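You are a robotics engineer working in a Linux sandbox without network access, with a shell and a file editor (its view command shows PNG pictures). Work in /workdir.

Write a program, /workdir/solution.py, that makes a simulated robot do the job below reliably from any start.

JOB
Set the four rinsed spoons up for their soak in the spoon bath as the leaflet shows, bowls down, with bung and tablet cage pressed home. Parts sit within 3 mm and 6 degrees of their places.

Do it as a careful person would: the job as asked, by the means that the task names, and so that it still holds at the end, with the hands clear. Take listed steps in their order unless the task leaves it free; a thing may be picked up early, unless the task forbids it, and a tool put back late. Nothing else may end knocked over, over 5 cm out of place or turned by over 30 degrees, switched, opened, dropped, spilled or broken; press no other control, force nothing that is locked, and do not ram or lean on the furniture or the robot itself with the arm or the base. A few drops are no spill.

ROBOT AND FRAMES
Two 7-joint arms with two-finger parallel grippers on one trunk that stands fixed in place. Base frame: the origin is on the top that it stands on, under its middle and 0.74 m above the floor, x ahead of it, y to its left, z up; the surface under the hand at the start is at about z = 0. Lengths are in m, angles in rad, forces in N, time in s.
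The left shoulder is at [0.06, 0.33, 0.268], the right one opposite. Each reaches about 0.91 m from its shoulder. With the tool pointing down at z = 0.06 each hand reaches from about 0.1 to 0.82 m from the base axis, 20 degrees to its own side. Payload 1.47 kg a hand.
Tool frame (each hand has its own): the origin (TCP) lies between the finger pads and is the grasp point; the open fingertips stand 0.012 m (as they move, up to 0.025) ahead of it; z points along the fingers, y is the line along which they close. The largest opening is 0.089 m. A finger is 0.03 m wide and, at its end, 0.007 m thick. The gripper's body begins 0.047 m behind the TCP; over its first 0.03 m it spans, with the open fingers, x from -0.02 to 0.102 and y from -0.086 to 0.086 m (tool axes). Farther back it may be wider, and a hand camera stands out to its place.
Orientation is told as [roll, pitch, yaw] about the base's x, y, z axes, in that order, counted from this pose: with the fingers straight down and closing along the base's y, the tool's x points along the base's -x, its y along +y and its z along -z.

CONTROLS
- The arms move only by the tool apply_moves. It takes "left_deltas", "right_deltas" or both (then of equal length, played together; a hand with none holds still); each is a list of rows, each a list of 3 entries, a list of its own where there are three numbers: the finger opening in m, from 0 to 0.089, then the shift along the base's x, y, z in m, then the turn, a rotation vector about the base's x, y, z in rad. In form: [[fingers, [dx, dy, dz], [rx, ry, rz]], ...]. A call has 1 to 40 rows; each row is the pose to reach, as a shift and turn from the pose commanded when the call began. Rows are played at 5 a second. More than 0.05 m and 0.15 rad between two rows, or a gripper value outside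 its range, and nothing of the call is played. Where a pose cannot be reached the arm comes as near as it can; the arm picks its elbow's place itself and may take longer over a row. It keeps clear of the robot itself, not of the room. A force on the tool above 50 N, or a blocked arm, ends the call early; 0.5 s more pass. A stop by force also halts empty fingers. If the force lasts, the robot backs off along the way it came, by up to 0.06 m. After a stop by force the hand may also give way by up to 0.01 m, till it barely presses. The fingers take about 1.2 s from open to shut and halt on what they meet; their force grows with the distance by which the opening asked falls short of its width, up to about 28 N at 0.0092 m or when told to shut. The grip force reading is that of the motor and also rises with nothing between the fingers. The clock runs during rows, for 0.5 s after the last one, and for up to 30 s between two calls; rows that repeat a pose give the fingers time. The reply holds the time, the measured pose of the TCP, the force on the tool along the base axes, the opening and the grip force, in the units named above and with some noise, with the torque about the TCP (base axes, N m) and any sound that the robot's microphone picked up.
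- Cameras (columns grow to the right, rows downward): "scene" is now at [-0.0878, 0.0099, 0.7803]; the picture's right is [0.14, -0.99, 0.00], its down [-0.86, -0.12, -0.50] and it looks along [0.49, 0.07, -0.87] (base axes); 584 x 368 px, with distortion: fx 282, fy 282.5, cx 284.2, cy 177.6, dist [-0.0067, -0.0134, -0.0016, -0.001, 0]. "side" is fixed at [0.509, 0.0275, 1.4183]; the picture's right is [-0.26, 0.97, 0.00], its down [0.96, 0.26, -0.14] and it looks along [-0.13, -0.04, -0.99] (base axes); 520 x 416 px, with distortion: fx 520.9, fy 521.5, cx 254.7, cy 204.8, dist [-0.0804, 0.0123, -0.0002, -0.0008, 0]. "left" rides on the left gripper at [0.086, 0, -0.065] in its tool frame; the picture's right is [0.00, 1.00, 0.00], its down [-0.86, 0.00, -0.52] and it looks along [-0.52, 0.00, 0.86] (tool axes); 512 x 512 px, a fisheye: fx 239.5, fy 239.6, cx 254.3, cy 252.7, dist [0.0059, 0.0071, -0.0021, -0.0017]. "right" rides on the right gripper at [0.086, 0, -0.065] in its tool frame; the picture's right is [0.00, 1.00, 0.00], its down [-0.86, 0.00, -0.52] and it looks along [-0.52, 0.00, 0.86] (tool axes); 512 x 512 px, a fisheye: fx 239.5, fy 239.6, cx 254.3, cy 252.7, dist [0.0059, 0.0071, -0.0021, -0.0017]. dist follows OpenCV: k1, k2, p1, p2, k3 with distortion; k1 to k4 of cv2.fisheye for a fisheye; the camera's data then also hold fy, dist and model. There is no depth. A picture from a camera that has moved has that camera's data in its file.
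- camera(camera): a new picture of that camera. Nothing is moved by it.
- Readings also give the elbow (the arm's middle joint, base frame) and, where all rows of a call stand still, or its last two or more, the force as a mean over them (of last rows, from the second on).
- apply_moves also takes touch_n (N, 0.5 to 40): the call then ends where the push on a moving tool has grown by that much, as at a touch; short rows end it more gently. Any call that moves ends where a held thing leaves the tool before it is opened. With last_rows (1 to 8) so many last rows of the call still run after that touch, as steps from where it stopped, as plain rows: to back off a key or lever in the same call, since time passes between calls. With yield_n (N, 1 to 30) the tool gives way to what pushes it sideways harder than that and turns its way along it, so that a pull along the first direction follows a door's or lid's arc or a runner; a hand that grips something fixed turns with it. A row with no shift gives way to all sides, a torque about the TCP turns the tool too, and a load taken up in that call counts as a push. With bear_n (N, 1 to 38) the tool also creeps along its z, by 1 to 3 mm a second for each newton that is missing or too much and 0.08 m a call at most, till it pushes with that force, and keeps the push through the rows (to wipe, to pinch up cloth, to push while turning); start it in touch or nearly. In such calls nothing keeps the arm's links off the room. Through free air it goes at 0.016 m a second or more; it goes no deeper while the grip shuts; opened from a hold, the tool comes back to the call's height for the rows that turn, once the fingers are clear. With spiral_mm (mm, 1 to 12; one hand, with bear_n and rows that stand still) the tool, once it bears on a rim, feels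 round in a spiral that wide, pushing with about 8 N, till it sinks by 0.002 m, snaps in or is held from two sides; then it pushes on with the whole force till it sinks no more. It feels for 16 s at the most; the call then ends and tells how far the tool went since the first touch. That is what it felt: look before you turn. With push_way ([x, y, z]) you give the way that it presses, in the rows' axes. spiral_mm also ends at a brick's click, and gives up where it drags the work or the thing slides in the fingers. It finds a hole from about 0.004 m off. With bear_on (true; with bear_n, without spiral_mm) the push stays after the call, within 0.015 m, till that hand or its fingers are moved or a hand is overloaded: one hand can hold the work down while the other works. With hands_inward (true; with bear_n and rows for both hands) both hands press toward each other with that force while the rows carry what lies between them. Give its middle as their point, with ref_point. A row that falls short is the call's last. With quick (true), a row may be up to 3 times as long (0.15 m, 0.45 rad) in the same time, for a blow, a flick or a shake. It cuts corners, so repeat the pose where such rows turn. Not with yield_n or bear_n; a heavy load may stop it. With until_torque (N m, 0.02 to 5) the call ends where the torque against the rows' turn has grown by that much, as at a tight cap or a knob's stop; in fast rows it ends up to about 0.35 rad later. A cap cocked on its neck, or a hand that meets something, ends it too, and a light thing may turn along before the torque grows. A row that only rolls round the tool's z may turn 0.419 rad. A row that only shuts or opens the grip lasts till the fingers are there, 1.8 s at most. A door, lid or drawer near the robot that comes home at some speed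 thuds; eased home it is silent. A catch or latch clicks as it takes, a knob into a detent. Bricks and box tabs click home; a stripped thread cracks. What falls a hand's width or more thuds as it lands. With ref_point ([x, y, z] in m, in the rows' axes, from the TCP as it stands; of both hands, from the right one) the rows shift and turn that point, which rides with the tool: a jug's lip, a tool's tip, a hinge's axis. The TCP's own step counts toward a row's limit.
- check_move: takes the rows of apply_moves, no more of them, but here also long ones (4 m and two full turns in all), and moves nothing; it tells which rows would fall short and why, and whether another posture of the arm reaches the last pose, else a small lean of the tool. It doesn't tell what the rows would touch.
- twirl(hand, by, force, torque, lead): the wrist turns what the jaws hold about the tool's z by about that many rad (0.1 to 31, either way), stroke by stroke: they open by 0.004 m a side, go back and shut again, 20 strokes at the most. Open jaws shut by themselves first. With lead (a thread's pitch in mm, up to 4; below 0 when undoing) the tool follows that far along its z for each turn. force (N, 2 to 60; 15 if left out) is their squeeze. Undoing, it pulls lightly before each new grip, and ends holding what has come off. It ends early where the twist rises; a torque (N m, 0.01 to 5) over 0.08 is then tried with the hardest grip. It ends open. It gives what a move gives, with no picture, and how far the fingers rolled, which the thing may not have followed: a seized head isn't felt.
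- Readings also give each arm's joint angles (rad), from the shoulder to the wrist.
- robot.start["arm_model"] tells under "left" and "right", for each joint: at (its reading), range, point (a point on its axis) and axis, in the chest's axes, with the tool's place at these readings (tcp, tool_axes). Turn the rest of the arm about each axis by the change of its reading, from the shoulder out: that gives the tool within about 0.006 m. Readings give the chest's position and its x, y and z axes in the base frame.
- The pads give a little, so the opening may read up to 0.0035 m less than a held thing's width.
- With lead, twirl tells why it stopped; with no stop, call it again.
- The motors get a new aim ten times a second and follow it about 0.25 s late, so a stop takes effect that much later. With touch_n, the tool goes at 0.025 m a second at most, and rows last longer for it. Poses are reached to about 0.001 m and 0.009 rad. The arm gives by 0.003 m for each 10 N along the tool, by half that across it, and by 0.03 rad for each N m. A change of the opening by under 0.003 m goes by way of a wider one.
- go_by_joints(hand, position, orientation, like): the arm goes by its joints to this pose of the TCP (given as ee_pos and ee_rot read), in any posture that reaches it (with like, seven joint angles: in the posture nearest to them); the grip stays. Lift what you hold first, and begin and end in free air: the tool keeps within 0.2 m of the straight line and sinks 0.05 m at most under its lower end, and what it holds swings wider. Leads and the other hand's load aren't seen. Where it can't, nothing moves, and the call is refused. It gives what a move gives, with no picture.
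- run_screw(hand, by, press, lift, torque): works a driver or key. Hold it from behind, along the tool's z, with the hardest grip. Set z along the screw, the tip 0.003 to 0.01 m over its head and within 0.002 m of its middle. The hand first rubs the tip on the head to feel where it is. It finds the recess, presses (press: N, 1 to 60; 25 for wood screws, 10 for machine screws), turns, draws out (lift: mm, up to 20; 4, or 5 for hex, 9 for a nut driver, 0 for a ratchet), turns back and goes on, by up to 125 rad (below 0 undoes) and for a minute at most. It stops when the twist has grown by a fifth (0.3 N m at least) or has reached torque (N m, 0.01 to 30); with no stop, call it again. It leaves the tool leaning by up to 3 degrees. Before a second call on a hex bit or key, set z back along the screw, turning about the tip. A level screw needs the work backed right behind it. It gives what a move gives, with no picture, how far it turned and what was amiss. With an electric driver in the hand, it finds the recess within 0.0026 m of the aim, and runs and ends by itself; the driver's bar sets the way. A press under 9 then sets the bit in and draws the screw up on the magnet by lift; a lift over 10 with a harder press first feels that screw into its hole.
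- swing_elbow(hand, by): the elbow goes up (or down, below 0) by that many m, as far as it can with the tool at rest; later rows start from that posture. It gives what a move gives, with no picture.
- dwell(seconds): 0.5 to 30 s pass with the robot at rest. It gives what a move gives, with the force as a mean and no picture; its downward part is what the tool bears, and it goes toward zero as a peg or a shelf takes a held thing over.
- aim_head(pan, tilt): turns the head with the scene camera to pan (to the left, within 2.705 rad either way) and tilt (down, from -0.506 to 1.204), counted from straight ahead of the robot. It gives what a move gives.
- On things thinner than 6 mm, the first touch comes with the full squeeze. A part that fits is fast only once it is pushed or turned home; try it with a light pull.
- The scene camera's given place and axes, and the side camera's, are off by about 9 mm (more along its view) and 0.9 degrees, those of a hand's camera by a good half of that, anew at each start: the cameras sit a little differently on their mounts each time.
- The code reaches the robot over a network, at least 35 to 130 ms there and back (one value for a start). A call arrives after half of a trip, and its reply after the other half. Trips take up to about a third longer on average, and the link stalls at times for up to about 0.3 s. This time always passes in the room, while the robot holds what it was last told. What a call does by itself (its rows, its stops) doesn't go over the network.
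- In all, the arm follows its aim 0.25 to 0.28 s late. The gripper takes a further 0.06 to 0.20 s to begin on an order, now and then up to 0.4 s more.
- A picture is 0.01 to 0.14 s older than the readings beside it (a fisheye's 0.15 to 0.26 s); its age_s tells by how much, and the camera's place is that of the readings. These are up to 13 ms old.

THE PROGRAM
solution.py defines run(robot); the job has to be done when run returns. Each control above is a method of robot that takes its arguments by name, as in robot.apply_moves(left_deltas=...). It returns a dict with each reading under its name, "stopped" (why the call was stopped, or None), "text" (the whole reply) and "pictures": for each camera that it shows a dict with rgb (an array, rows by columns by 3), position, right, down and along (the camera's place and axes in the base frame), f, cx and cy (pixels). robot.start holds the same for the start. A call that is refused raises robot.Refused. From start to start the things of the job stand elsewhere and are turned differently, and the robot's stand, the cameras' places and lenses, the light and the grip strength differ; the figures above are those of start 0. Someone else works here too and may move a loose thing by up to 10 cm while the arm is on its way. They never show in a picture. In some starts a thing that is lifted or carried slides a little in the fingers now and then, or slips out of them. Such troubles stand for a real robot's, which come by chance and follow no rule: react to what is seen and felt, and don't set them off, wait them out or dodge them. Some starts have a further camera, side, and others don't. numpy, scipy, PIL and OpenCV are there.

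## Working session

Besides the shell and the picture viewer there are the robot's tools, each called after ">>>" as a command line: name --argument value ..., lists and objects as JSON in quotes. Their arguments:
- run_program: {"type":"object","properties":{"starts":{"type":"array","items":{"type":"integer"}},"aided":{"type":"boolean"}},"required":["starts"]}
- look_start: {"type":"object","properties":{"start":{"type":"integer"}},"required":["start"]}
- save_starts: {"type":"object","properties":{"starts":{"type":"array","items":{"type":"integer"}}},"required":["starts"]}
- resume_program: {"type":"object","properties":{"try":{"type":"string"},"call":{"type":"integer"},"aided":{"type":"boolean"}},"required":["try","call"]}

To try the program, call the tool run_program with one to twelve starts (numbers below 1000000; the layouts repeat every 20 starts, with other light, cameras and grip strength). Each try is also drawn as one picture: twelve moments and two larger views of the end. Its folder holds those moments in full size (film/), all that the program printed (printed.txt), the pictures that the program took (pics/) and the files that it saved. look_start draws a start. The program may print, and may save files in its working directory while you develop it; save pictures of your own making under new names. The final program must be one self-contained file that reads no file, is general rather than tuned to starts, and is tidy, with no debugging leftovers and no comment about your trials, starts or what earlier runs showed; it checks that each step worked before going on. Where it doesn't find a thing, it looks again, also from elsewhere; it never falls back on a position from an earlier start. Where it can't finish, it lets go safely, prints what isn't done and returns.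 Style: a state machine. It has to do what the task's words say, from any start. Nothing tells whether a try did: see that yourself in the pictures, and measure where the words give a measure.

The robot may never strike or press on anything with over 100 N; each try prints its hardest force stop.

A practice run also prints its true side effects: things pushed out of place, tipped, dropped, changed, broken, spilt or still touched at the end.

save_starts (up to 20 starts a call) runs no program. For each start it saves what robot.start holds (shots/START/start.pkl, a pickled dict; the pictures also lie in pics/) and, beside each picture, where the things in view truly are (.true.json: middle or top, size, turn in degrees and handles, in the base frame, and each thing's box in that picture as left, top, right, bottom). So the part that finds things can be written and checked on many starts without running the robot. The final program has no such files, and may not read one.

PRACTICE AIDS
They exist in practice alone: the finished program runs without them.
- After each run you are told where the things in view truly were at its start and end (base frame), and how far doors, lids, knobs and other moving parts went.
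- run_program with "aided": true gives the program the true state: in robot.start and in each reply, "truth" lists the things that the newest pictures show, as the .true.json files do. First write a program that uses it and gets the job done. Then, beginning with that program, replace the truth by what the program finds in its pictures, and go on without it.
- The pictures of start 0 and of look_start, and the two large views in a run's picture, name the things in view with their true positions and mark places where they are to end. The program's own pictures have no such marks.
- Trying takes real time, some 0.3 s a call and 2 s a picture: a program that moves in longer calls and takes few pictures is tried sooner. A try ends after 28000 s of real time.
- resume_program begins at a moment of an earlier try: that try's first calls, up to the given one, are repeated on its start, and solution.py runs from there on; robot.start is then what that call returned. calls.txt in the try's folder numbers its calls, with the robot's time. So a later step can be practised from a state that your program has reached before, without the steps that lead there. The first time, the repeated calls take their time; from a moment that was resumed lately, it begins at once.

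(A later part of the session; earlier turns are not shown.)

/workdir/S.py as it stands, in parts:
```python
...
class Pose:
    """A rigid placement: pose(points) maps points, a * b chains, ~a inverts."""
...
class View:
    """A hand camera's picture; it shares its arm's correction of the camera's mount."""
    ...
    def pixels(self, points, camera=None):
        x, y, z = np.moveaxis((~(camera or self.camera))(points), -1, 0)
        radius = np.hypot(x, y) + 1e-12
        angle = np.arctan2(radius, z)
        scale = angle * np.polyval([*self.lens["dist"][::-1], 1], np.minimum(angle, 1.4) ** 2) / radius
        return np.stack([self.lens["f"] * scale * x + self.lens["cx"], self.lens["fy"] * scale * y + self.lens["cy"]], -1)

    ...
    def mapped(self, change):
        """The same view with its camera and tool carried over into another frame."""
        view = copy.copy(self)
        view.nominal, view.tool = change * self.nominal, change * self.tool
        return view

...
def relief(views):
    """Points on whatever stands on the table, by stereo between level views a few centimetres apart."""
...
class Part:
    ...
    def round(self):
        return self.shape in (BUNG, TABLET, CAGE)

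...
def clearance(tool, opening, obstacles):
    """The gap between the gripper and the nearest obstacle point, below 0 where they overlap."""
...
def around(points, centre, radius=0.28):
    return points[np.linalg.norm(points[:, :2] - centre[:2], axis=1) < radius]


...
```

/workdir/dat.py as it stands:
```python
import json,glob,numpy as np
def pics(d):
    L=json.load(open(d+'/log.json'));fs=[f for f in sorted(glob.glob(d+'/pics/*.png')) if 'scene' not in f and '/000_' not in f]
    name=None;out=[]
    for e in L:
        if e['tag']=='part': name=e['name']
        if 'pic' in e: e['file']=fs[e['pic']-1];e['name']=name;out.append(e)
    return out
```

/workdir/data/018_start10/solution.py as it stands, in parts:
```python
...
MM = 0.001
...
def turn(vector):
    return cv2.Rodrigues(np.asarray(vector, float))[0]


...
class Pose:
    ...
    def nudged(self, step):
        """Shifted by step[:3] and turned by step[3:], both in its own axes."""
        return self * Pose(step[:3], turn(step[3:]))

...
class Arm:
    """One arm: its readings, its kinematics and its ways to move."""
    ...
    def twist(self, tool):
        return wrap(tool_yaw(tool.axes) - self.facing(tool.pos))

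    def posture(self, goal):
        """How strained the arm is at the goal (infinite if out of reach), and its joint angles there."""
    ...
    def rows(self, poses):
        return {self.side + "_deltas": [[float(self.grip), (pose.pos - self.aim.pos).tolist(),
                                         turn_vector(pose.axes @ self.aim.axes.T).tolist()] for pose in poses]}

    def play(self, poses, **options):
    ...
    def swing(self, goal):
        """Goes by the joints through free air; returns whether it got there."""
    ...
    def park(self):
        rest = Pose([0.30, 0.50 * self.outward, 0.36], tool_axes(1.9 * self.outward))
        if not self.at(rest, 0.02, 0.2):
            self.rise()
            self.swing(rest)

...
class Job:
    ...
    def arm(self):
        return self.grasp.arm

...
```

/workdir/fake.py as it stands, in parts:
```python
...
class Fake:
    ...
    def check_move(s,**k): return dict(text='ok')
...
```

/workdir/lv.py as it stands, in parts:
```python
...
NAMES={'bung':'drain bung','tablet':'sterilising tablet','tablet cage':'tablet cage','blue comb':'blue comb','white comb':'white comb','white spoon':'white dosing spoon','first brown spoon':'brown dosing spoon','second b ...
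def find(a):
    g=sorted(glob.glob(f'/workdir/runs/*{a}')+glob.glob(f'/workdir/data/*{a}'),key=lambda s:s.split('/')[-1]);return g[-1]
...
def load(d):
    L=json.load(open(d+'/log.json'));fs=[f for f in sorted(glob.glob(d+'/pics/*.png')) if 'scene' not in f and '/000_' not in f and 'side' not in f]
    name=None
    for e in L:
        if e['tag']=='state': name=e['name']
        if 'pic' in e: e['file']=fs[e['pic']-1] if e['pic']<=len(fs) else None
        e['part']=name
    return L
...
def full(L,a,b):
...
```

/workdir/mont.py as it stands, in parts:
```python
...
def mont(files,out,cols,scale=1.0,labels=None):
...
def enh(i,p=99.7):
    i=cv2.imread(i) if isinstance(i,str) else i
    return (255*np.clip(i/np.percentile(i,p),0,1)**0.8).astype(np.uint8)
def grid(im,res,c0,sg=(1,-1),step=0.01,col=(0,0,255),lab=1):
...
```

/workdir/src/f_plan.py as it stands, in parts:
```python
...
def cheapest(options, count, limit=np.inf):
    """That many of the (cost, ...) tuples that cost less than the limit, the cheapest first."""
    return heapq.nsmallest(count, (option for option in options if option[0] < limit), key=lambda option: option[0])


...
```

View /tmp/a.png

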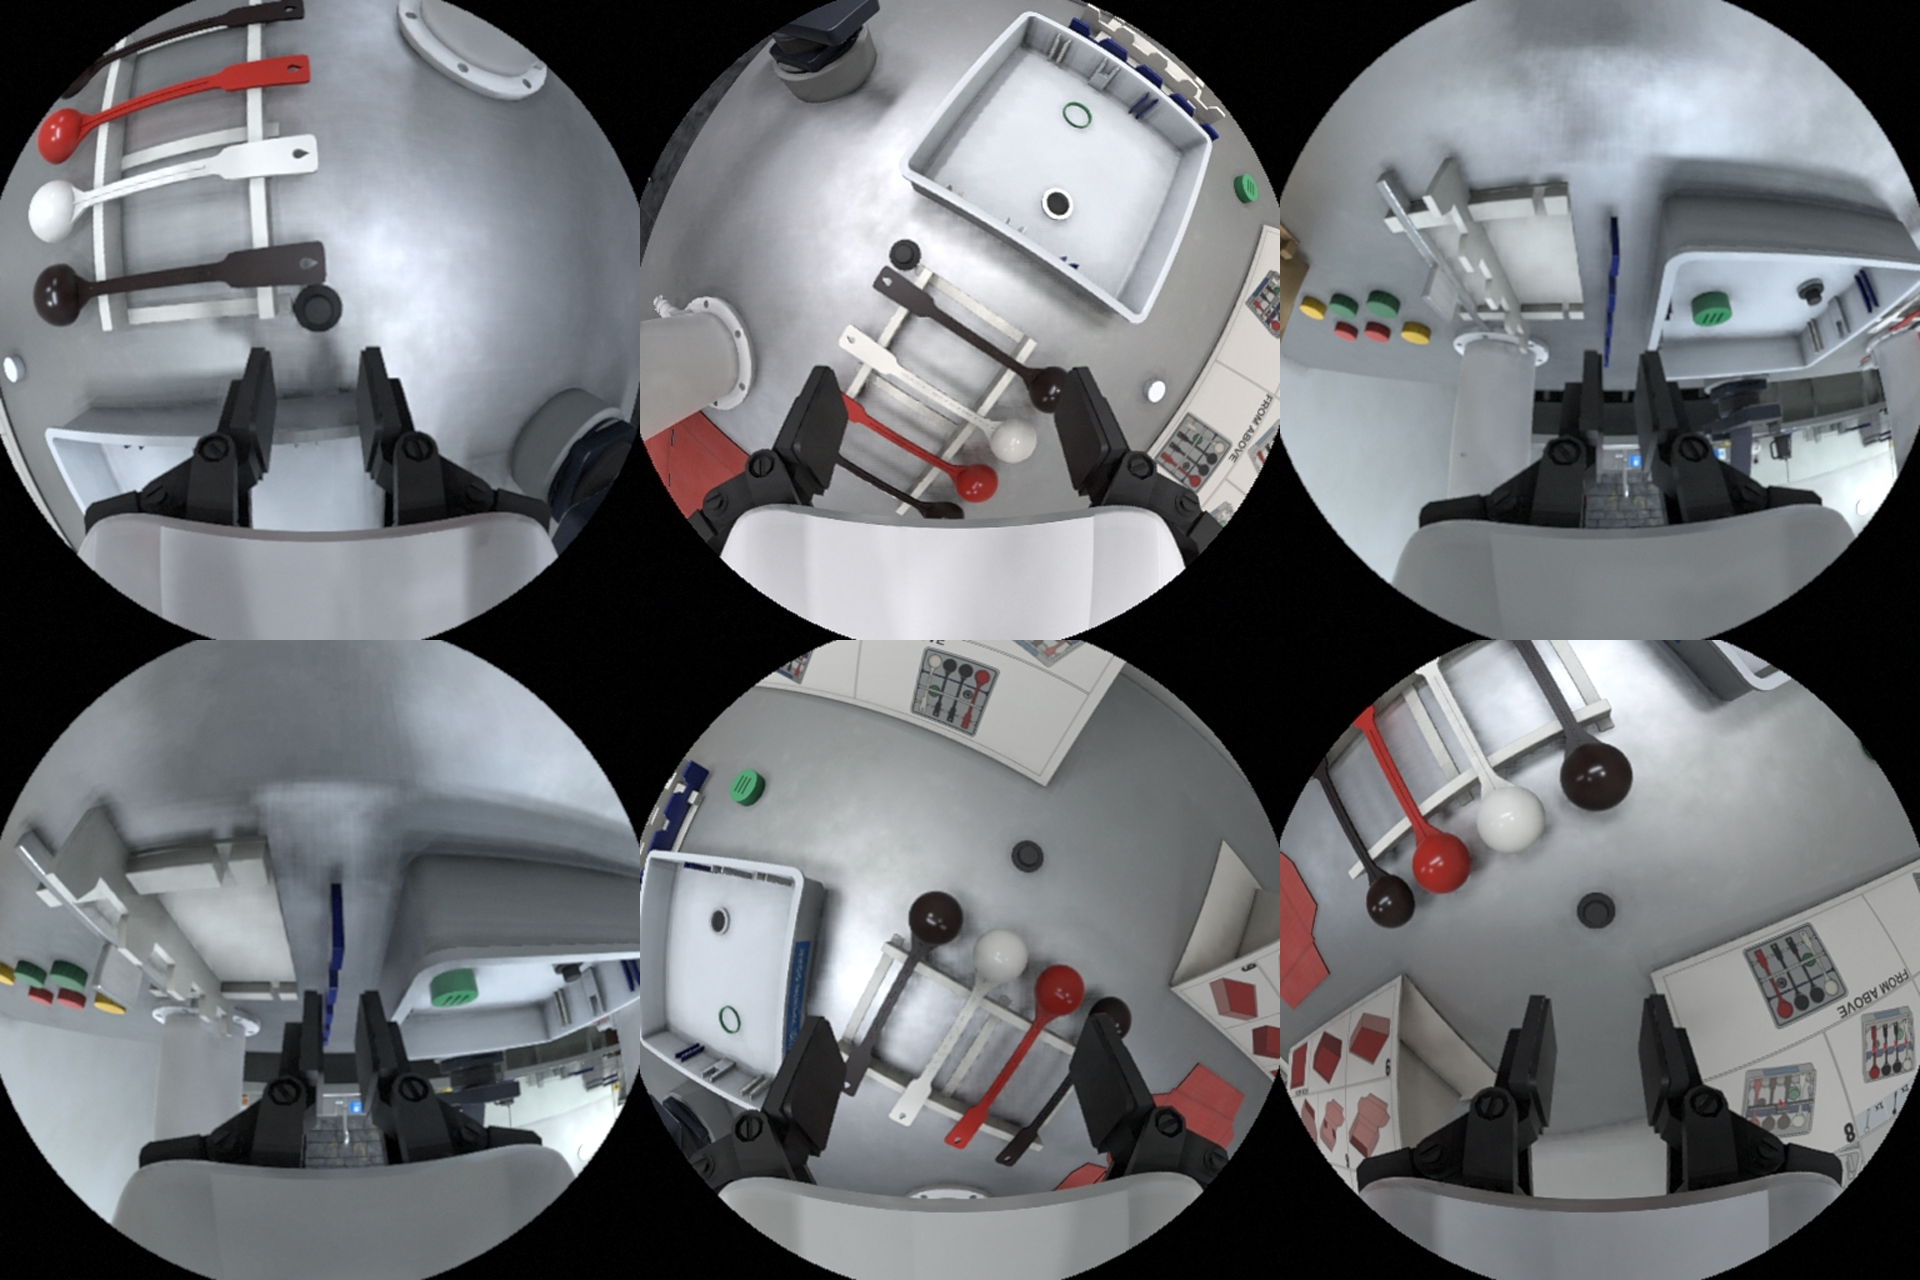

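```bash
cd /workdir; cat > t_err.py <<'E'
from lv import *
for d in sys.argv[1:]:
    L=load(find(d));bias=[e for e in L if e['tag']=='parts'][0]['bias'];cmd={};E={'left':[],'right':[]};A={'left':[],'right':[]}
    for e in L:
        if e['tag']!='call': continue
        s=e['side'];p=np.array(e['pos'])
        if e['call']!='apply_moves' or e['stop'] or any('out of reach' in t for t in e['text']): cmd[s]=p if e['call']!='apply_moves' else None;continue
        if e['part'] and np.linalg.norm(e['last'][1])>.005: A[s].append((p-bias[s]-np.array(e['aim']['pos'])-e['last'][1])*1000)
        if cmd.get(s) is None: continue
        cmd[s]=cmd[s]+e['last'][1];E[s].append((p-cmd[s])*1000)
        if d.endswith('26') and 245<e['n']<265: print(e['n'],E[s][-1],A[s][-1],np.round(e['q'],1))
    for s in E:
        if len(A[s])>3: print(d,s,'bias %.1f'%(bias[s][2]*1000),'true',np.mean(E[s],0),np.std(E[s],0),'est',np.median(np.abs(A[s]),0)*1.48,np.percentile(np.abs(A[s]),95,0))
E
python3 t_err.py 018_start{26,3,7,10,14}; python3 lv.py 018_start5 222 236 | cut -c1-170 | grep -v check; python3 - <<'E'
from T import *
from lv import load,find
d=find('018_start5');L=load(d);c=np.load(d+'/clutter.npy')
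for e in L:
    if e['tag']=='plan' and e['part']=='blue comb':
        t=Pose(**e['tool']);cc=around(c,t.pos);g=[clearance(t,e['opening'],p[None]) for p in cc];i=np.argsort(g)[:3];print(round(e['gap']*1000),np.array(g)[i]*1000,(cc[i]*1000).round().tolist())
E
```

```text
253 [-1.2 -2.2  4.4] [-1.2 -2.2  4.4] [-0.6 -1.1  0.8  2.6  0.7  1.5 -0.2]
254 [-1.  -0.6  2.4] [ 0.2  1.6 -2. ] [-0.6 -1.1  1.   2.8  0.8  1.4 -0.2]
257 [-0.7 -0.   0.6] [ 0.5  1.9 -3.4] [-0.6 -1.   1.2  2.8  1.   1.2 -0.3]
260 [-1.3  0.4  1. ] [ 0.5  1.9 -3.4] [-0.6 -1.   1.2  2.8  1.   1.2 -0.3]
261 [-1.2 -0.7  0.1] [-0.1  0.8 -3.2] [-0.5 -0.6  1.2  2.9  0.9  0.7 -0.1]
262 [-0.5  0.1  0.1] [ 0.6  1.4 -2.6] [-0.4 -0.9  0.9  2.8  0.7  1.1 -0.1]
264 [-1.4  0.6  0.1] [-0.4  1.7 -2. ] [-0.4 -0.9  0.8  2.8  0.7  1.2 -0.1]
018_start26 left bias -0.7 true [-0.   0.4 -0.1] [0.7 1.3 1.1] est [0.8 0.9 0.9] [1.8 2.2 2. ]
018_start26 right bias 0.5 true [-0.5  0.4  0.2] [1.  0.9 1.2] est [0.9 0.9 1.1] [2.1 1.8 3. ]
018_start3 left bias -0.5 true [-0.2 -0.1  0.1] [0.8 0.8 0.8] est [0.9 0.6 0.7] [1.5 1.4 1.8]
018_start3 right bias 0.8 true [ 0.4 -0.5 -0.2] [0.8 0.8 0.7] est [0.6 0.7 0.5] [1.6 1.4 1.5]
018_start7 left bias -0.9 true [-0.1  0.   0.5] [0.4 0.6 0.5] est [0.5 0.6 0.6] [0.8 1.  1. ]
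018_start7 right bias 0.7 true [ 0.2  0.7 -0. ] [0.7 0.6 0.4] est [0.6 0.5 0.4] [1.  0.9 0.9]
018_start10 left bias -1.0 true [ 0.4 -0.  -0.2] [0.7 0.6 0.9] est [0.7 0.8 0.8] [1.8 1.3 1.4]
018_start10 right bias 0.4 true [ 0.3  0.3 -0.2] [0.6 0.9 0.9] est [0.6 0.6 0.7] [1.2 1.6 1.3]
018_start14 left bias -0.5 true [-0.   0.1  0.1] [0.7 0.7 0.7] est [0.8 0.7 0.7] [1.4 1.6 1.4]
018_start14 right bias 1.0 true [-0.3 -0.2 -0.1] [0.9 0.6 0.8] est [0.9 0.6 0.6] [1.8 1.2 1.5]
222 go_by r t295 [ 301.  -499.5  360.9] [0.0, 0.0, -1.9] w22.9 [ 0.  -0.6  0. ]
   plan left [245.2 189.6  33.1] [-68.    0.   33.1] gap -6
224 apply l t299 [360.2 185.5 218.3] [0.0, -0.55, 3.1] w14.1 [-0.6 -0.1  0.5]
225 apply l t300 [300.7 188.3 125.8] [-0.0, -0.55, 3.11] w14.1 [-1.3 -0.8 -0.8]
227 pic 48 l | spoon bat [199.  51.  26.] y-87.0 t0 f0 | blue comb [178. 191.  17.] y-2.0 t0 f0
   refine blue comb [175.1 191.4  -0.2] y178.4 t0.2 0.56
228 apply l t305 [268.7 187.2  75.1] [0.0, -0.55, 3.11] w14.1 [-0.5  0.9 -0.1] {'touch_n': 5}
230 pic 49 l | spoon bat [199.  51.  26.] y-87.0 t0 f0 | blue comb [178. 191.  17.] y-2.0 t0 f0
   refine blue comb [174.4 191.2  -0.6] y178.3 t0.3 0.46
230 == grip blue comb [174.4 191.2  -0.6] y178.3 t0.3
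231 apply l t307 [266.3 189.   69.6] [0.01, -0.56, 3.11] w14.1 [ 0.6 -0.3 -1.1]
232 apply l t310 [244.5 189.   36. ] [0.01, -0.55, 3.1] w13.9 [-0.1 -0.5  1.4] {'touch_n': 4} stopped in row 12 (left hand):
232 == withdraw blue comb 
233 apply l t312 [308.  188.2 138.7] [0.01, -0.55, 3.1] w14.3 [-0.8 -0.5 -0.1]
233 == find blue comb [174.4 191.2  -0.6] y178.3 t0.3
234 apply l t314 [380.4 185.2 279.4] [0.01, -0.55, 3.1] w14.3 [-0.2  0.1  0.1]
235 go_by l t318 [299.9 500.3 359.4] [0.0, 0.0, 1.9] w14.3 [ 0.5  0.2 -1. ]
-10 [-10.3 -10.3 -10.3] [[84.0, 273.0, 130.0], [84.0, 273.0, 150.0], [84.0, 273.0, 170.0]]
-10 [-10.3 -10.3 -10.3] [[84.0, 273.0, 130.0], [84.0, 273.0, 150.0], [84.0, 273.0, 170.0]]
-6 [-6.5 -6.4 -6.1] [[238.0, 199.0, 19.0], [238.0, 199.0, 19.0], [238.0, 199.0, 39.0]]
-9 [-9.2 -9.2 -9.2] [[84.0, 273.0, 130.0], [84.0, 273.0, 150.0], [84.0, 273.0, 170.0]]
-11 [-10.7  -9.5  -8.7] [[84.0, 273.0, 110.0], [238.0, 199.0, 179.0], [238.0, 199.0, 179.0]]
-7 [-5.6 -5.6 -5.3] [[238.0, 199.0, 19.0], [238.0, 199.0, 19.0], [238.0, 199.0, 39.0]]
-9 [-9.3 -9.3 -9.3] [[84.0, 273.0, 130.0], [84.0, 273.0, 170.0], [84.0, 273.0, 150.0]]
```

```bash
cd /workdir; cat > U.py <<'E'
from T import *
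from lv import load,find,NAMES,ps as _ps
def view(e,L):
    m=[u for u in L if u['tag']=='parts'][0]
    c=json.load(open(e['file'][:-4]+'.json'));c['rgb']=cv2.imread(e['file'])[:,:,::-1]
    v=View(c,Pose(e['pos'],e['axes']),e['w'],np.array(m['mounts'][e['side']])).mapped(Pose(-np.array(m['bias'][e['side']])));v.e=e;return v
def triples(L):
    P=[e for e in L if 'pic' in e and e['tag']=='survey'];out=[]
    for a,b,c in zip(P,P[1:],P[2:]):
        if abs(np.linalg.norm(np.subtract(a['pos'],b['pos']))-.04)<.005 and abs(np.linalg.norm(np.subtract(a['pos'],c['pos']))-.04)<.005 and a['side']==c['side']: out.append((a,b,c))
    return out
def pp(p): return _ps(dict(pos=p.pos,axes=p.axes))
SURVEYS=['016_start0']+['018_start%d'%k for k in (3,4,5,7,10,14,17,26)]
E
cat > t_rel.py <<'E'
from U import *
for d in SURVEYS[int(sys.argv[1])::2]:
    L=load(find(d));pts=[relief([view(e,L) for e in (b,a,c)]) for a,b,c in triples(L)]
    pickle.dump(pts,open(f'data/{d}/rel.pkl','wb'));print(d,[len(p) for p in pts])
E
python3 t_rel.py 0 & python3 t_rel.py 1; wait
cat > t_rel2.py <<'E'
from U import *
ims=[]
for d in SURVEYS[1:]:
    pts=pickle.load(open(f'data/{d}/rel.pkl','rb'));im=np.full((440,700,3),255,np.uint8)
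    allp=np.concatenate(pts);sup=np.sum([cKDTree(p).query(allp,distance_upper_bound=.02)[0]<float(sys.argv[1]) for p in pts],0)
    o=np.argsort(allp[:,2]);allp=allp[o];sup=sup[o]
    for m in (sup>=2,(sup<2)&(allp[:,2]>.04)):
        q=allp[m];c=cv2.applyColorMap(np.clip(q[:,2]*1000,0,255).astype(np.uint8)[:,None],cv2.COLORMAP_JET)[:,0]
        if not m.sum()>len(m)/2: c[:]=(0,0,0)
        u=(350-q[:,1]*500).astype(int);v=(420-q[:,0]*500).astype(int);k=(u>=0)&(u<700)&(v>=0)&(v<440);im[v[k],u[k]]=c[k]
    ims.append(im)
mont(ims,'/tmp/a.png',3,1,SURVEYS[1:])
E
python3 t_rel2.py 0.012
```

```text
018_start3 [20652, 24437, 18837, 30087, 24877, 29216, 19130, 27148]
018_start5 [20509, 25931, 18292, 33380, 29778, 32570, 18934, 28851]
018_start10 [22651, 28834, 21007, 30087, 25276, 30008, 20902, 29012]
018_start17 [21554, 23180, 19210, 29377, 26575, 30259, 20336, 28915]
016_start0 [29848, 26348, 21190, 27292, 23031, 22300, 17316, 26699]
018_start4 [27429, 28120, 20428, 30696, 26275, 26564, 17739, 32511]
018_start7 [25067, 26726, 18293, 33311, 27853, 30283, 21802, 29604]
018_start14 [26614, 28757, 26528, 25871, 22958, 25888, 14277, 27554]
018_start26 [20035, 25405, 16573, 30907, 33339, 34555, 25466, 28257]
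```

View /tmp/a.png

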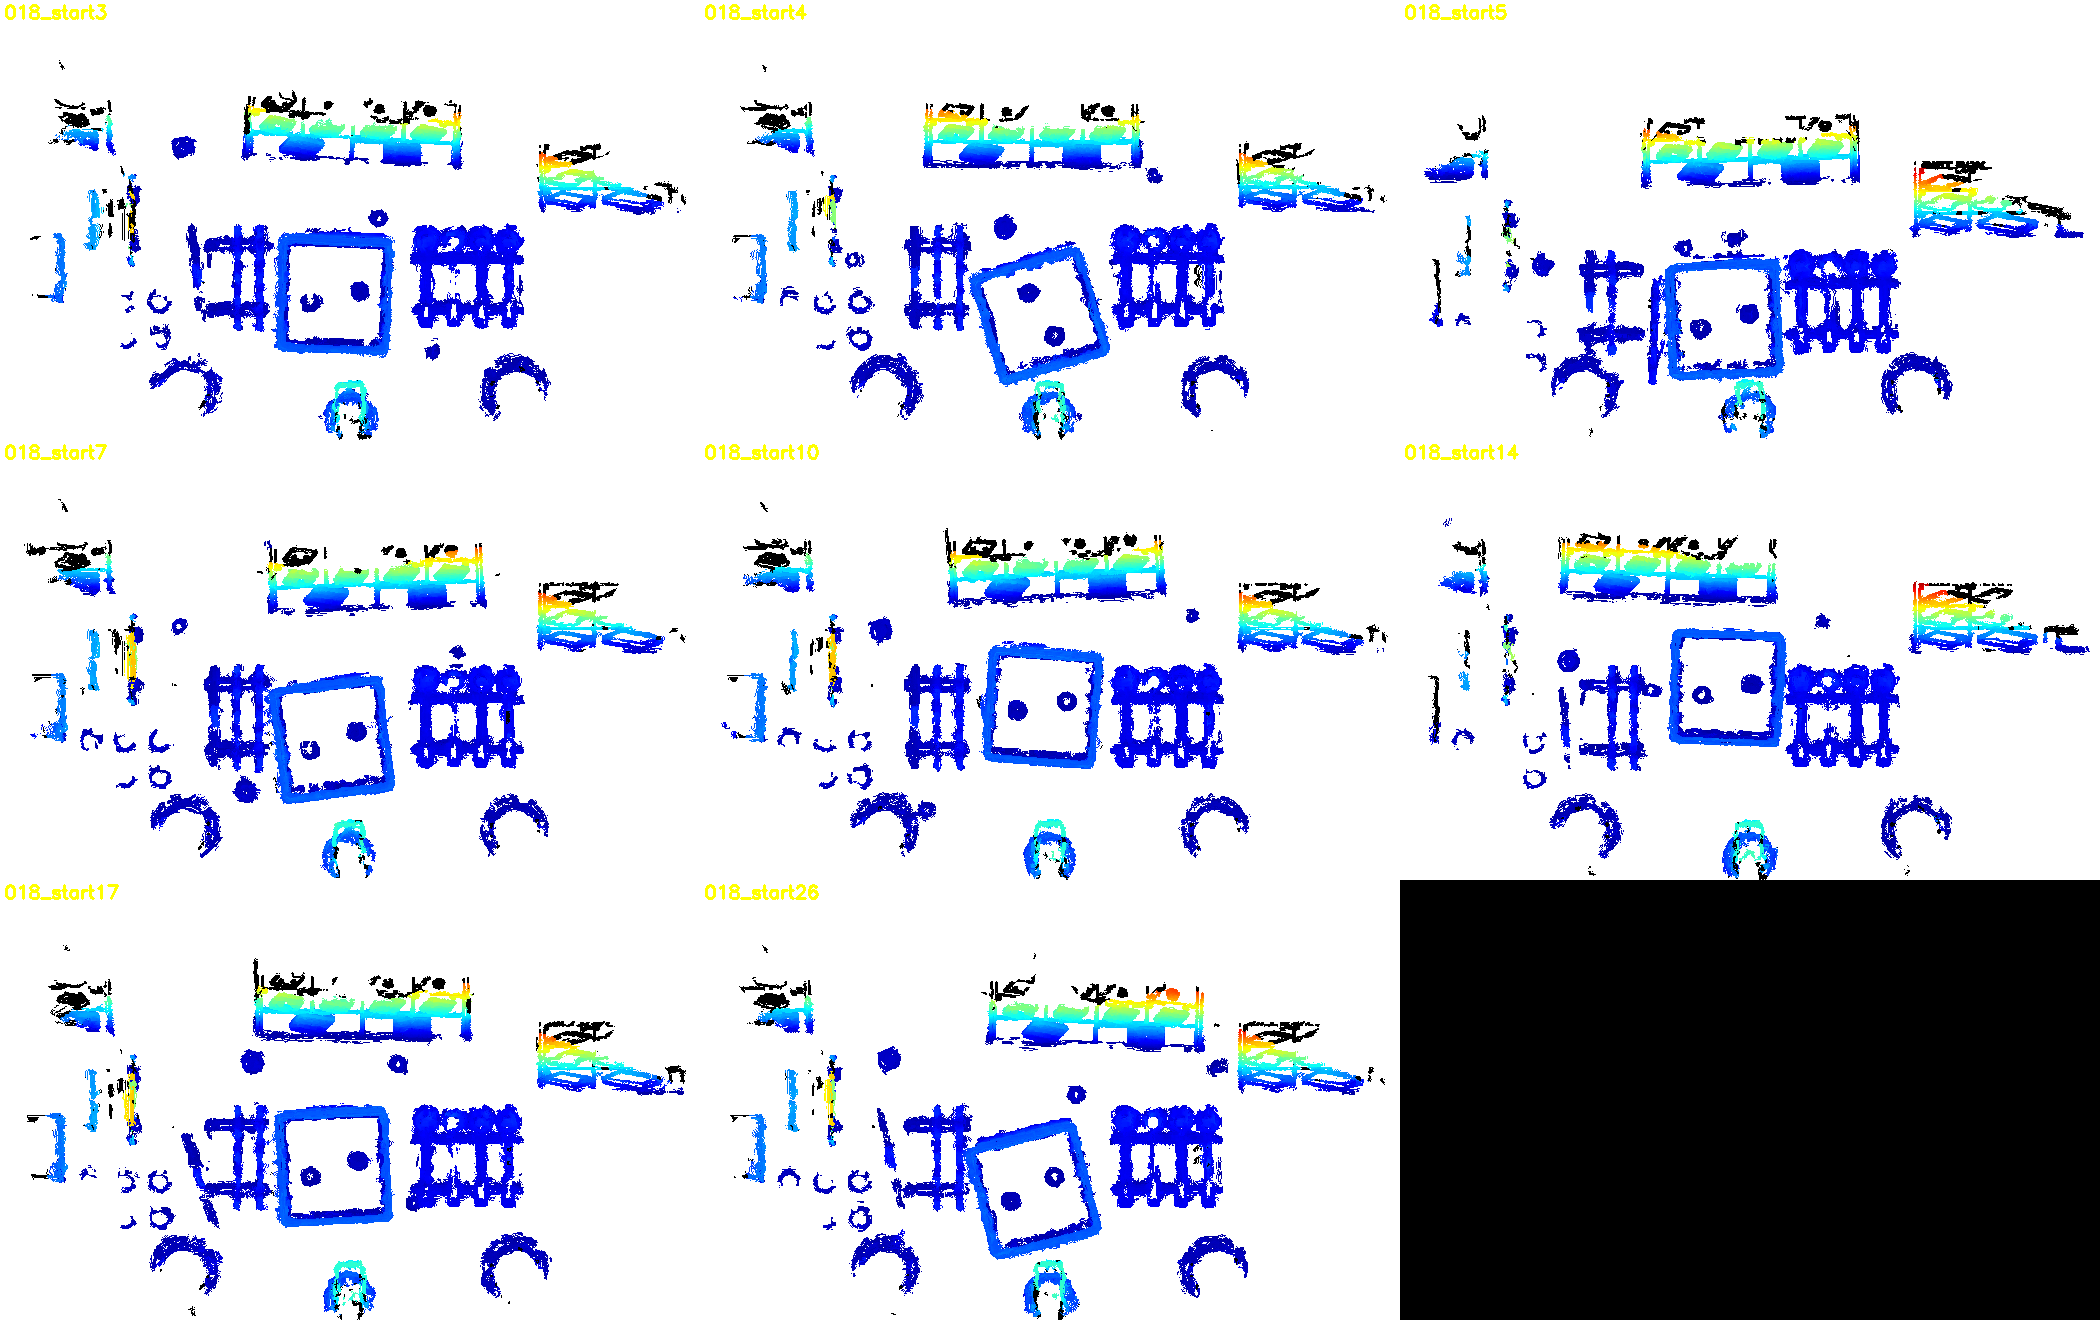

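```bash
cd /workdir; cat > t_rack.py <<'E'
from U import *
L=load(find('018_start3'));M=[u for u in L if u['tag']=='parts'][0]['poses']
P=[e for e in L if 'pic' in e]
def rect(v,pose,z,res=.0004,h=(280,330)):
    y,x=np.mgrid[-h[0]:h[0],-h[1]:h[1]]*res
    px=v.pixels(Pose(pose.pos*[1,1,0],pose.axes)(np.dstack([x,-y,0*x+z]))).astype(np.float32)
    return grid(enh(cv2.remap(v.rgb[:,:,::-1].copy(),px,None,cv2.INTER_CUBIC)),res,(0,0),step=.02)
ims=[]
for part,ref,z in (('red spoon','white spoon',.023),('weight bar','white comb',.014)):
    for e in [e for e in P if e['part']==part and e['tag']=='reach'][:2]: ims.append(rect(view(e,L),Pose(**M[ref]),z))
mont(ims,'/tmp/a.png',2)
E
python3 t_rack.py
```

```text
(no output)
```

View /tmp/a.png

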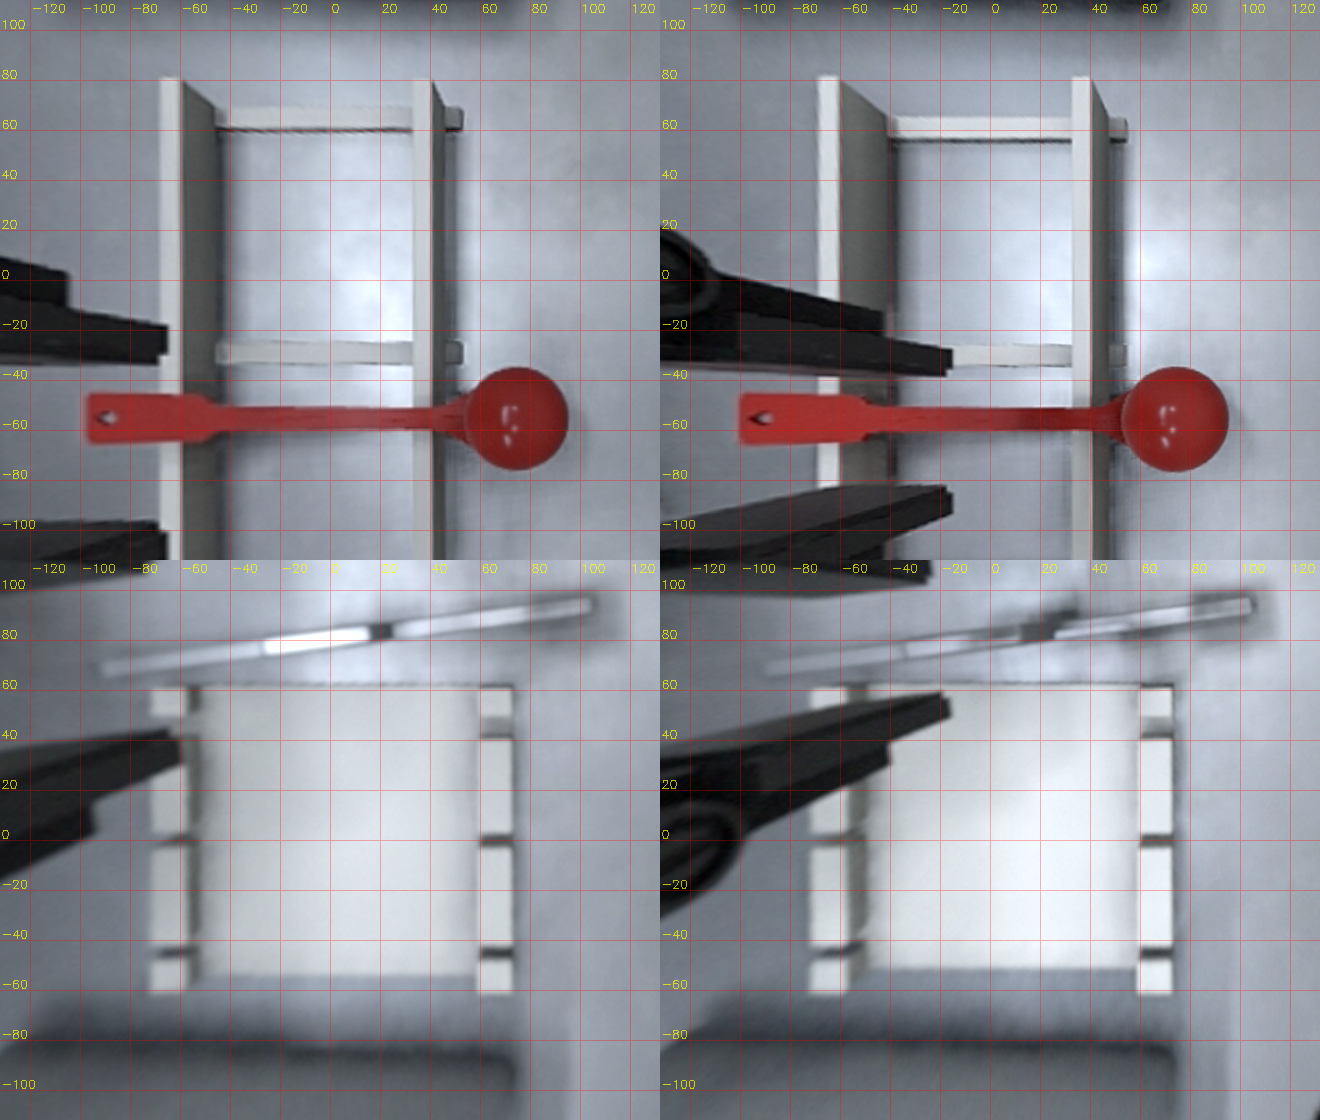

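```bash
cd /workdir; python3 lv.py 018_start14 374 412 | cut -c1-190 | grep -v check; python3 lv.py 018_start3 101 108 | cut -c1-250;python3 lv.py 018_start3 146 175 | cut -c1-190 | grep -E "check|plan|go_by|reach"; python3 - <<'E'
from lv import *
from mont import *
L=load(find('018_start14'));P=[e for e in L if 'pic' in e and e['part']=='weight bar']
mont([enh(P[i]['file']) for i in (2,3,9)],'/tmp/a.png',3,1.25)
E
```

```text
374 apply l t490 [273.8 368.6 145.2] [0.0, -0.2, -3.04] w25.4 [ 0.  -0.5 -0.6]
376 pic 78 l | spoon bat [343.  46.  26.] y-92.0 t0 f0 | steel wei [247. 365.  19.] y6.0 t0 f0
   refine weight bar [247.  368.   -0.1] y5.6 t0.1 0.44
377 apply l t495 [261.3 369.6  87. ] [0.0, -0.2, -3.04] w25.4 [ 0.2 -0.4  0.5] {'touch_n': 5}
379 pic 79 l | spoon bat [343.  46.  26.] y-92.0 t0 f0 | steel wei [247. 365.  19.] y6.0 t0 f0
   refine weight bar [246.4 367.6  -0.7] y5.6 t0.1 0.46
379 == grip weight bar [246.4 367.6  -0.7] y5.6 t0.1
380 apply l t496 [259.9 369.6  81.7] [0.0, -0.2, -3.04] w25.4 [ 0.2 -0.1 -0.1]
381 apply l t500 [251.7 367.3  38. ] [0.0, -0.2, -3.04] w25.4 [-0.5 -0.8 -0.4] {'touch_n': 4}
382 apply l t501 [251.9 367.4  38. ] [0.0, -0.2, -3.05] w8.1 [ 0.3 -0.3  0.4]
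383 apply l t502 [252.  367.4  38. ] [0.0, -0.2, -3.05] w8.1 [-0.2  0.3 -0.6]
383 == carry weight bar 
384 apply l t504 [268.9 369.5 123.9] [0.0, -0.2, -3.05] w8.1 [-0.8  0.5 -1. ]
386 apply l t506 [284.6 372.8 204.6] [0.0, -0.2, -3.05] w8.1 [ 0.2  0.3 -1.4]
387 apply l t509 [325.3  26.1 203.2] [0.0, -0.21, 1.53] w8.1 [-0.4 -0.3 -2.3]
388 apply l t511 [327.3  43.2 123. ] [0.0, -0.2, 1.53] w8.1 [-0.8  0.6 -1.6]
388 == align weight bar 
390 pic 80 l | spoon bat [343.  46.  26.] y-92.0 t0 f0 | steel wei [327.  49. 104.] y-92.0 t0 f85
   bath True [343.3  47.4   0.3] y-92.2 t0.2
391 apply l t513 [326.7  42.4 104.3] [0.0, -0.2, 1.53] w8.1 [-0.5  0.8 -0.9]
393 pic 81 l | spoon bat [343.  46.  26.] y-92.0 t0 f0 | steel wei [327.  48.  85.] y-92.0 t0 f66
   bath True [343.2  47.3   0.3] y-92.2 t0.1
   held [ 2.3  0.  39.5] [ 1.2 -0.7 43.4]
393 == insert weight bar 
394 apply l t516 [325.5  40.  100.1] [0.0, -0.2, 1.54] w8.1 [ 0.2 -1.  -2.8]
395 apply l t518 [325.   41.2  85.4] [-0.0, -0.2, 1.54] w8.1 [ 0.5  0.3 -2. ] {'touch_n': 4} stopped in row 7 (left hand): 
396 apply l t520 [324.3  41.1  79.8] [-0.0, -0.2, 1.55] w8.1 [ 1.2  0.7 -2.5] {'touch_n': 4} stopped in row 3 (left hand): 
397 apply l t521 [324.2  40.1  79.5] [0.0, -0.2, 1.55] w8.1 [ 0.1 -0.7 -2.1] {'touch_n': 4} stopped in row 2 (left hand): 
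398 apply l t522 [323.9  40.6  79.3] [-0.0, -0.19, 1.55] w8.1 [ 0.8 -0.1 -2.2] {'touch_n': 3} stopped in row 3 (left hand): 
398 == carry weight bar 
399 apply l t523 [324.7  40.6 127.4] [0.0, -0.19, 1.55] w8.1 [-0.4 -0.1 -2.8]
400 == align weight bar 
402 pic 82 l | spoon bat [343.  46.  26.] y-92.0 t0 f0 | steel wei [325.  46. 109.] y-91.0 t5 f81
   bath True [343.   47.6   0.2] y-92.4 t0.1
403 apply l t526 [324.3  40.8 108.7] [0.0, -0.2, 1.54] w8.1 [-0.6  1.  -2. ]
405 pic 83 l | spoon bat [343.  46.  26.] y-92.0 t0 f0 | steel wei [324.  46.  90.] y-92.0 t6 f61
   bath True [343.   47.5   0.3] y-92.3 t0.1
   held [ 1.2 -0.7 43.4] [ 0.5 -0.8 43. ]
405 == insert weight bar 
406 apply l t528 [324.9  39.9 100.1] [0.0, -0.2, 1.54] w8.1 [ 0.6  0.2 -1.6]
407 apply l t531 [324.7  40.8  78.3] [0.0, -0.2, 1.54] w8.1 [ 0.2  1.  -2.4] {'touch_n': 4} stopped in row 8 (left hand): 
408 apply l t532 [324.6  39.8  78.4] [-0.0, -0.2, 1.54] w8.1 [-0.4 -0.1 -1.7] {'touch_n': 4} stopped in row 1 (left hand): 
409 apply l t533 [324.5  40.2  78.4] [-0.0, -0.2, 1.54] w8.1 [ 0.5  0.3 -2.4] {'touch_n': 3} stopped in row 3 (left hand): 
409 == carry weight bar 
410 apply l t534 [323.7  40.3 126.9] [-0.0, -0.2, 1.54] w8.1 [-0.1  0.1 -1.2]
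411 == align weight bar 
101 go_by r t125 [ 299.7 -500.   359.9] [-0.0, -0.0, -1.9] w88.7 [ 0.3  0.5 -0.5]
   sight tablet cage | 1.14 [543.6 332.5   0.1] y152.8 t0.0 | 0.14 [237.2 380.2  -0.3] y92.9 t0.0
   sight tablet | 1.27 [401.7 -57.4  -0.7] y0.0 t0.0 | 0.27 [350.6 276.3   1.2] y-0.0 t0.0
   sight bung | 1.20 [ 134.8 -164.    -0.3] y0.0 t0.0 | 0.14 [ 192.6 -324.5    0.3] y0.0 t0.0
   sight white spoon | 1.05 [ 282.3 -207.6   24.1] y-0.0 t0.0 | 0.31 [365.3  -1.6   1.4] y-91.0 t0.0
   sight first brown spoon | 1.71 [ 282.3 -152.5   22.4] y-0.0 t0.0 | 1.63 [ 282.2 -317.6   23.1] y-0.0 t0.0
   sight second brown spoon | 1.63 [ 282.2 -317.6   23.1] y-0.0 t0.0 | 0.43 [355.9 -77.6  23.1] y-89.0 t0.1
   sight red spoon | 1.70 [ 282.2 -262.7   23. ] y-0.0 t0.0 | 0.16 [ 161.2 -469.4    0.1] y3.7 t0.0
   sight weight bar | 0.79 [288.6 305.8  -0.5] y8.0 t0.1 | 0.32 [ 509.  -117.     0.3] y89.7 t0.1
   sight blue comb | 0.87 [284.1 180.7   3.2] y0.0 t0.1 | 0.39 [331.1 180.7   3.2] y-0.0 t0.0
   sight white comb | 0.96 [284.5 225.5   3.7] y0.1 t0.0 | 0.55 [237.9 225.6   3.6] y-0.0 t0.0
101 == choose None None
101 == reach bung [ 134.8 -164.     0. ] y0.0 t0.0
102 check every row is in reach
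103 check every row is in reach
   plan left [ 134.8 -164.    33.2] [ 0.   0.  33.2] gap 12
104 apply l t152 [ 145.9 -116.3  227.9] [0.0, -0.0, 2.9] w33.5 [-0.1 -0.1  1.4] left hand out of reach, approached as far as the arm can: row 17 (row 17: the arm would me
105 apply l t153 [ 146.3 -115.9  279.1] [0.0, 0.0, 2.9] w33.5 [0.6 0.4 1. ]
106 refused it found no way there; nothing moved
107 refused it found no way there; nothing moved
107 == choose bung [ 134.8 -164.     0. ] y0.0 t0.0
107 == reach bung [ 134.8 -164.     0. ] y0.0 t0.0
108 check left hand would fall short: row 1 (row 1: the arm would meet the other
146 == reach bung [ 134.8 -164.     0. ] y0.0 t0.0
147 check left hand would fall short: row 1 (row 1: the arm would meet the other
148 check every row is in reach
   plan left [ 139.4 -166.1   32.7] [ 4.6 -2.1 32.7] gap 9
149 apply l t203 [ 135.6 -164.1  321. ] [-0.0, 0.0, 1.41] w33.8 [ 0.  -0.3  0. ] left hand out of reach, approached as far as the arm can: row 1 (row 1: the arm would meet
150 go_by l t206 [ 181.7 -185.2  279.5] [-0.0, 0.2, -0.43] w33.8 [ 0.1  0.7 -0.1]
151 apply l t207 [ 176.5 -182.9  245.4] [-0.0, 0.2, -0.43] w33.8 [-0.5  0.  -0.1] left hand out of reach, approached as far as the arm can: row 2 (row 2: the arm would meet
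151 == reach bung [ 134.8 -164.     0. ] y0.0 t0.0
152 check left hand would fall short: row 1 (row 1: the arm would meet the other
153 check every row is in reach
   plan left [ 139.4 -166.1   32.7] [ 4.6 -2.1 32.7] gap 9
157 apply l t219 [ 181.3 -180.3  219.3] [-0.0, -0.2, 2.72] w33.8 [ 0.6 -0.2  0.2] left hand out of reach, approached as far as the arm can: row 5 (row 5: the arm would meet
158 apply l t219 [ 181.6 -180.4  219.2] [-0.0, -0.2, 2.72] w33.8 [ 0.7 -0.9  0.2] left hand out of reach, approached as far as the arm can: row 1 (row 1: the arm would meet
160 go_by l t222 [ 181.4 -185.1  279.2] [0.0, -0.2, 2.72] w33.8 [-0.4  1.  -0.1]
161 apply l t223 [ 176.2 -183.8  246.6] [-0.0, -0.2, 2.71] w33.8 [-0.1 -0.9 -0.4] left hand out of reach, approached as far as the arm can: row 2 (row 2: the arm would meet
161 == reach bung [ 134.8 -164.     0. ] y0.0 t0.0
162 check left hand would fall short: row 1 (row 1: the arm would meet the other
163 check every row is in reach
   plan left [ 139.8 -163.5   32.7] [ 5.   0.5 32.7] gap 6
```

View /tmp/a.png

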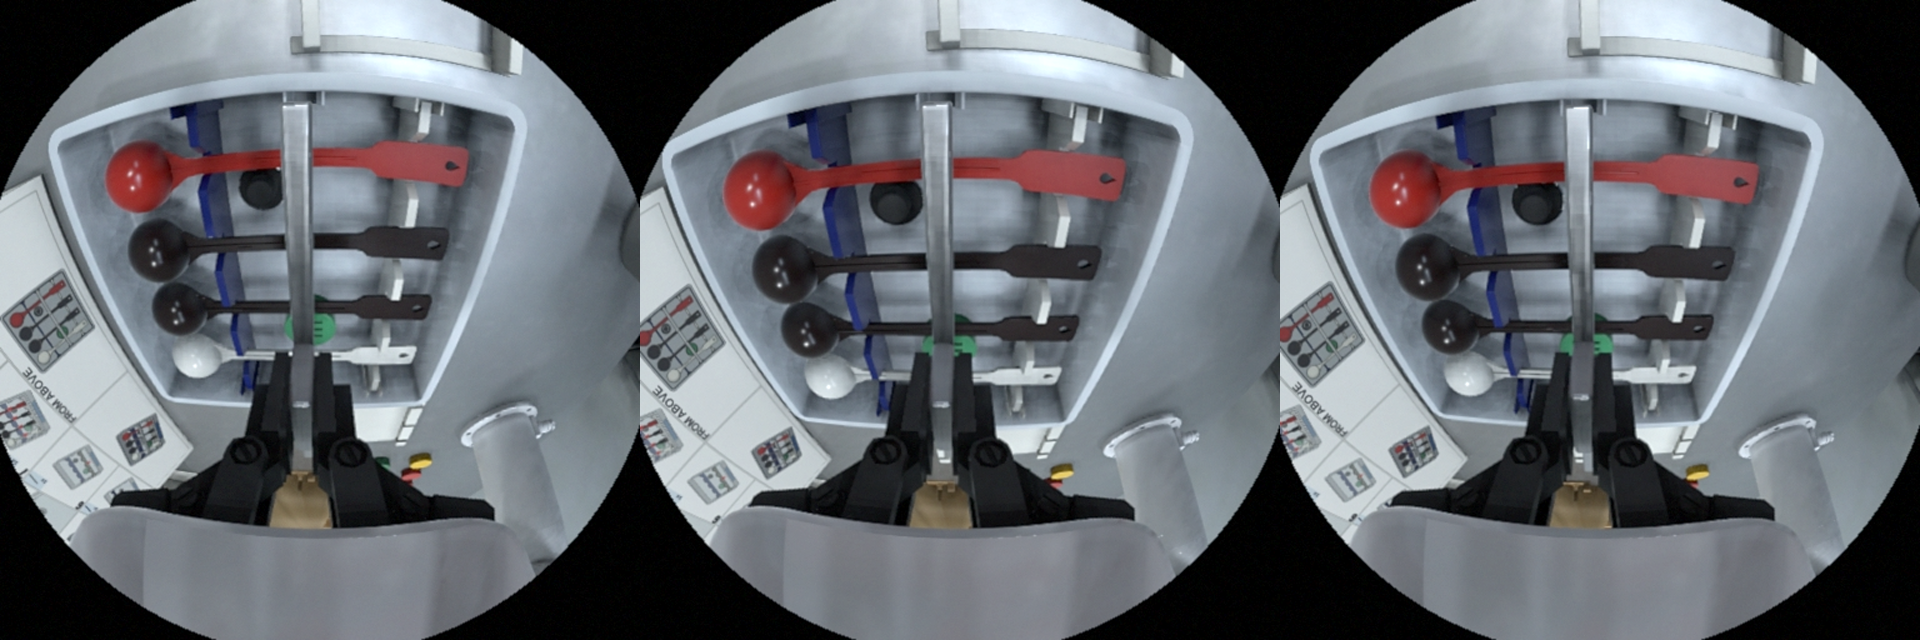

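```bash
cd /workdir; cat >> src/f_plan.py <<'E'


def meetings(giver, giving, taker, taking):
    """Poses of a part in the air at which both arms reach their holds on it, the easiest first."""
    options, pairs = [], ((giver, giving), (taker, taking))
    for yaw, pitch, roll in itertools.product(np.arange(12) * np.pi / 6, (0, 0.6, -0.6, 1.2, -1.2), np.arange(12) * np.pi / 6):
        pose = Pose(axes=turn(yaw * Z) @ turn(pitch * Y) @ turn(roll * X))
        pose += MEETING - pose((giving.pos + taking.pos) / 2)
        options.append((sum(pose(hold([0, 0, -0.15])) @ [3, -6 * arm.outward, -4] + 0.15 * abs(arm.twist(pose * hold)) for arm, hold in pairs), pose))
    return cheapest([(cost + sum(arm.posture(pose * hold)[0] for arm, hold in pairs), pose) for cost, pose in cheapest(options, 30)], 3)
E
sed -i 's/^# -* planning$/&\n\nMEETING = np.array([0.42, 0.0, 0.32])/' src/f_plan.py
cat > src/x4.py <<'E'

def hold(point,closing,approach,pitch):
    axes=np.c_[np.cross(closing,approach),closing,approach]@turn(pitch*Y)
    return Pose(np.array(point)*MM-0.024*axes[:,2],axes)
def away(point,approach,axis,sign):
    "camera toward sign*x"
    for s in (1,-1):
        h=hold(point,s*axis,approach,0)
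        if h.axes[0,0]*sign>0: return h
def run(robot):
    L,R=Arm(robot,'left'),Arm(robot,'right');L.grip=.034;R.grip=.03
    L.play([L.aim]);R.play([R.aim])
    for name,g,tips,xs in (('comb',away((92,-2,17),-Y,Z,1),12,(-40,-20,0,20,40)),('comb2',away((92,2,17),Y,Z,-1),12,(-55,-40,-20,0,20)),('spoon',away((75,0,8),Z,Y,1),0,(-35,-20,0,12.5,30)),('spoon2',away((35,0,5),Z,Y,-1),0,(-45,-35,-20,0))):
        for ts in (-1,1):
            t=away((xs[1],0,tips),-Z,Y,ts);R.park();M=meetings(L,g,R,t)
            if not M: print(name,ts,'none');continue
            c,pose=M[0];ok=L.swing(pose*g);back=R.swing((pose*t).nudged([0,0,-.13,0,0,0]))
            res=[]
            for x in xs:
                tx=robot.check_move(**R.rows([pose*away((x,0,tips),-Z,Y,ts)]))['text'];res.append('ok' if 'fall short' not in tx else 'alt' if 'another posture' in tx else 'no')
            print(name,ts,round(c,1),ok,back,(pose*g).axes[:,2].round(1),(pose*t).axes[:,2].round(1),dict(zip(xs,res)))
    print(tx[:300])
E
cat src/[a-f]_*.py src/x4.py > solution.py; python3 -c "import solution"
```

```text
(no output)
```

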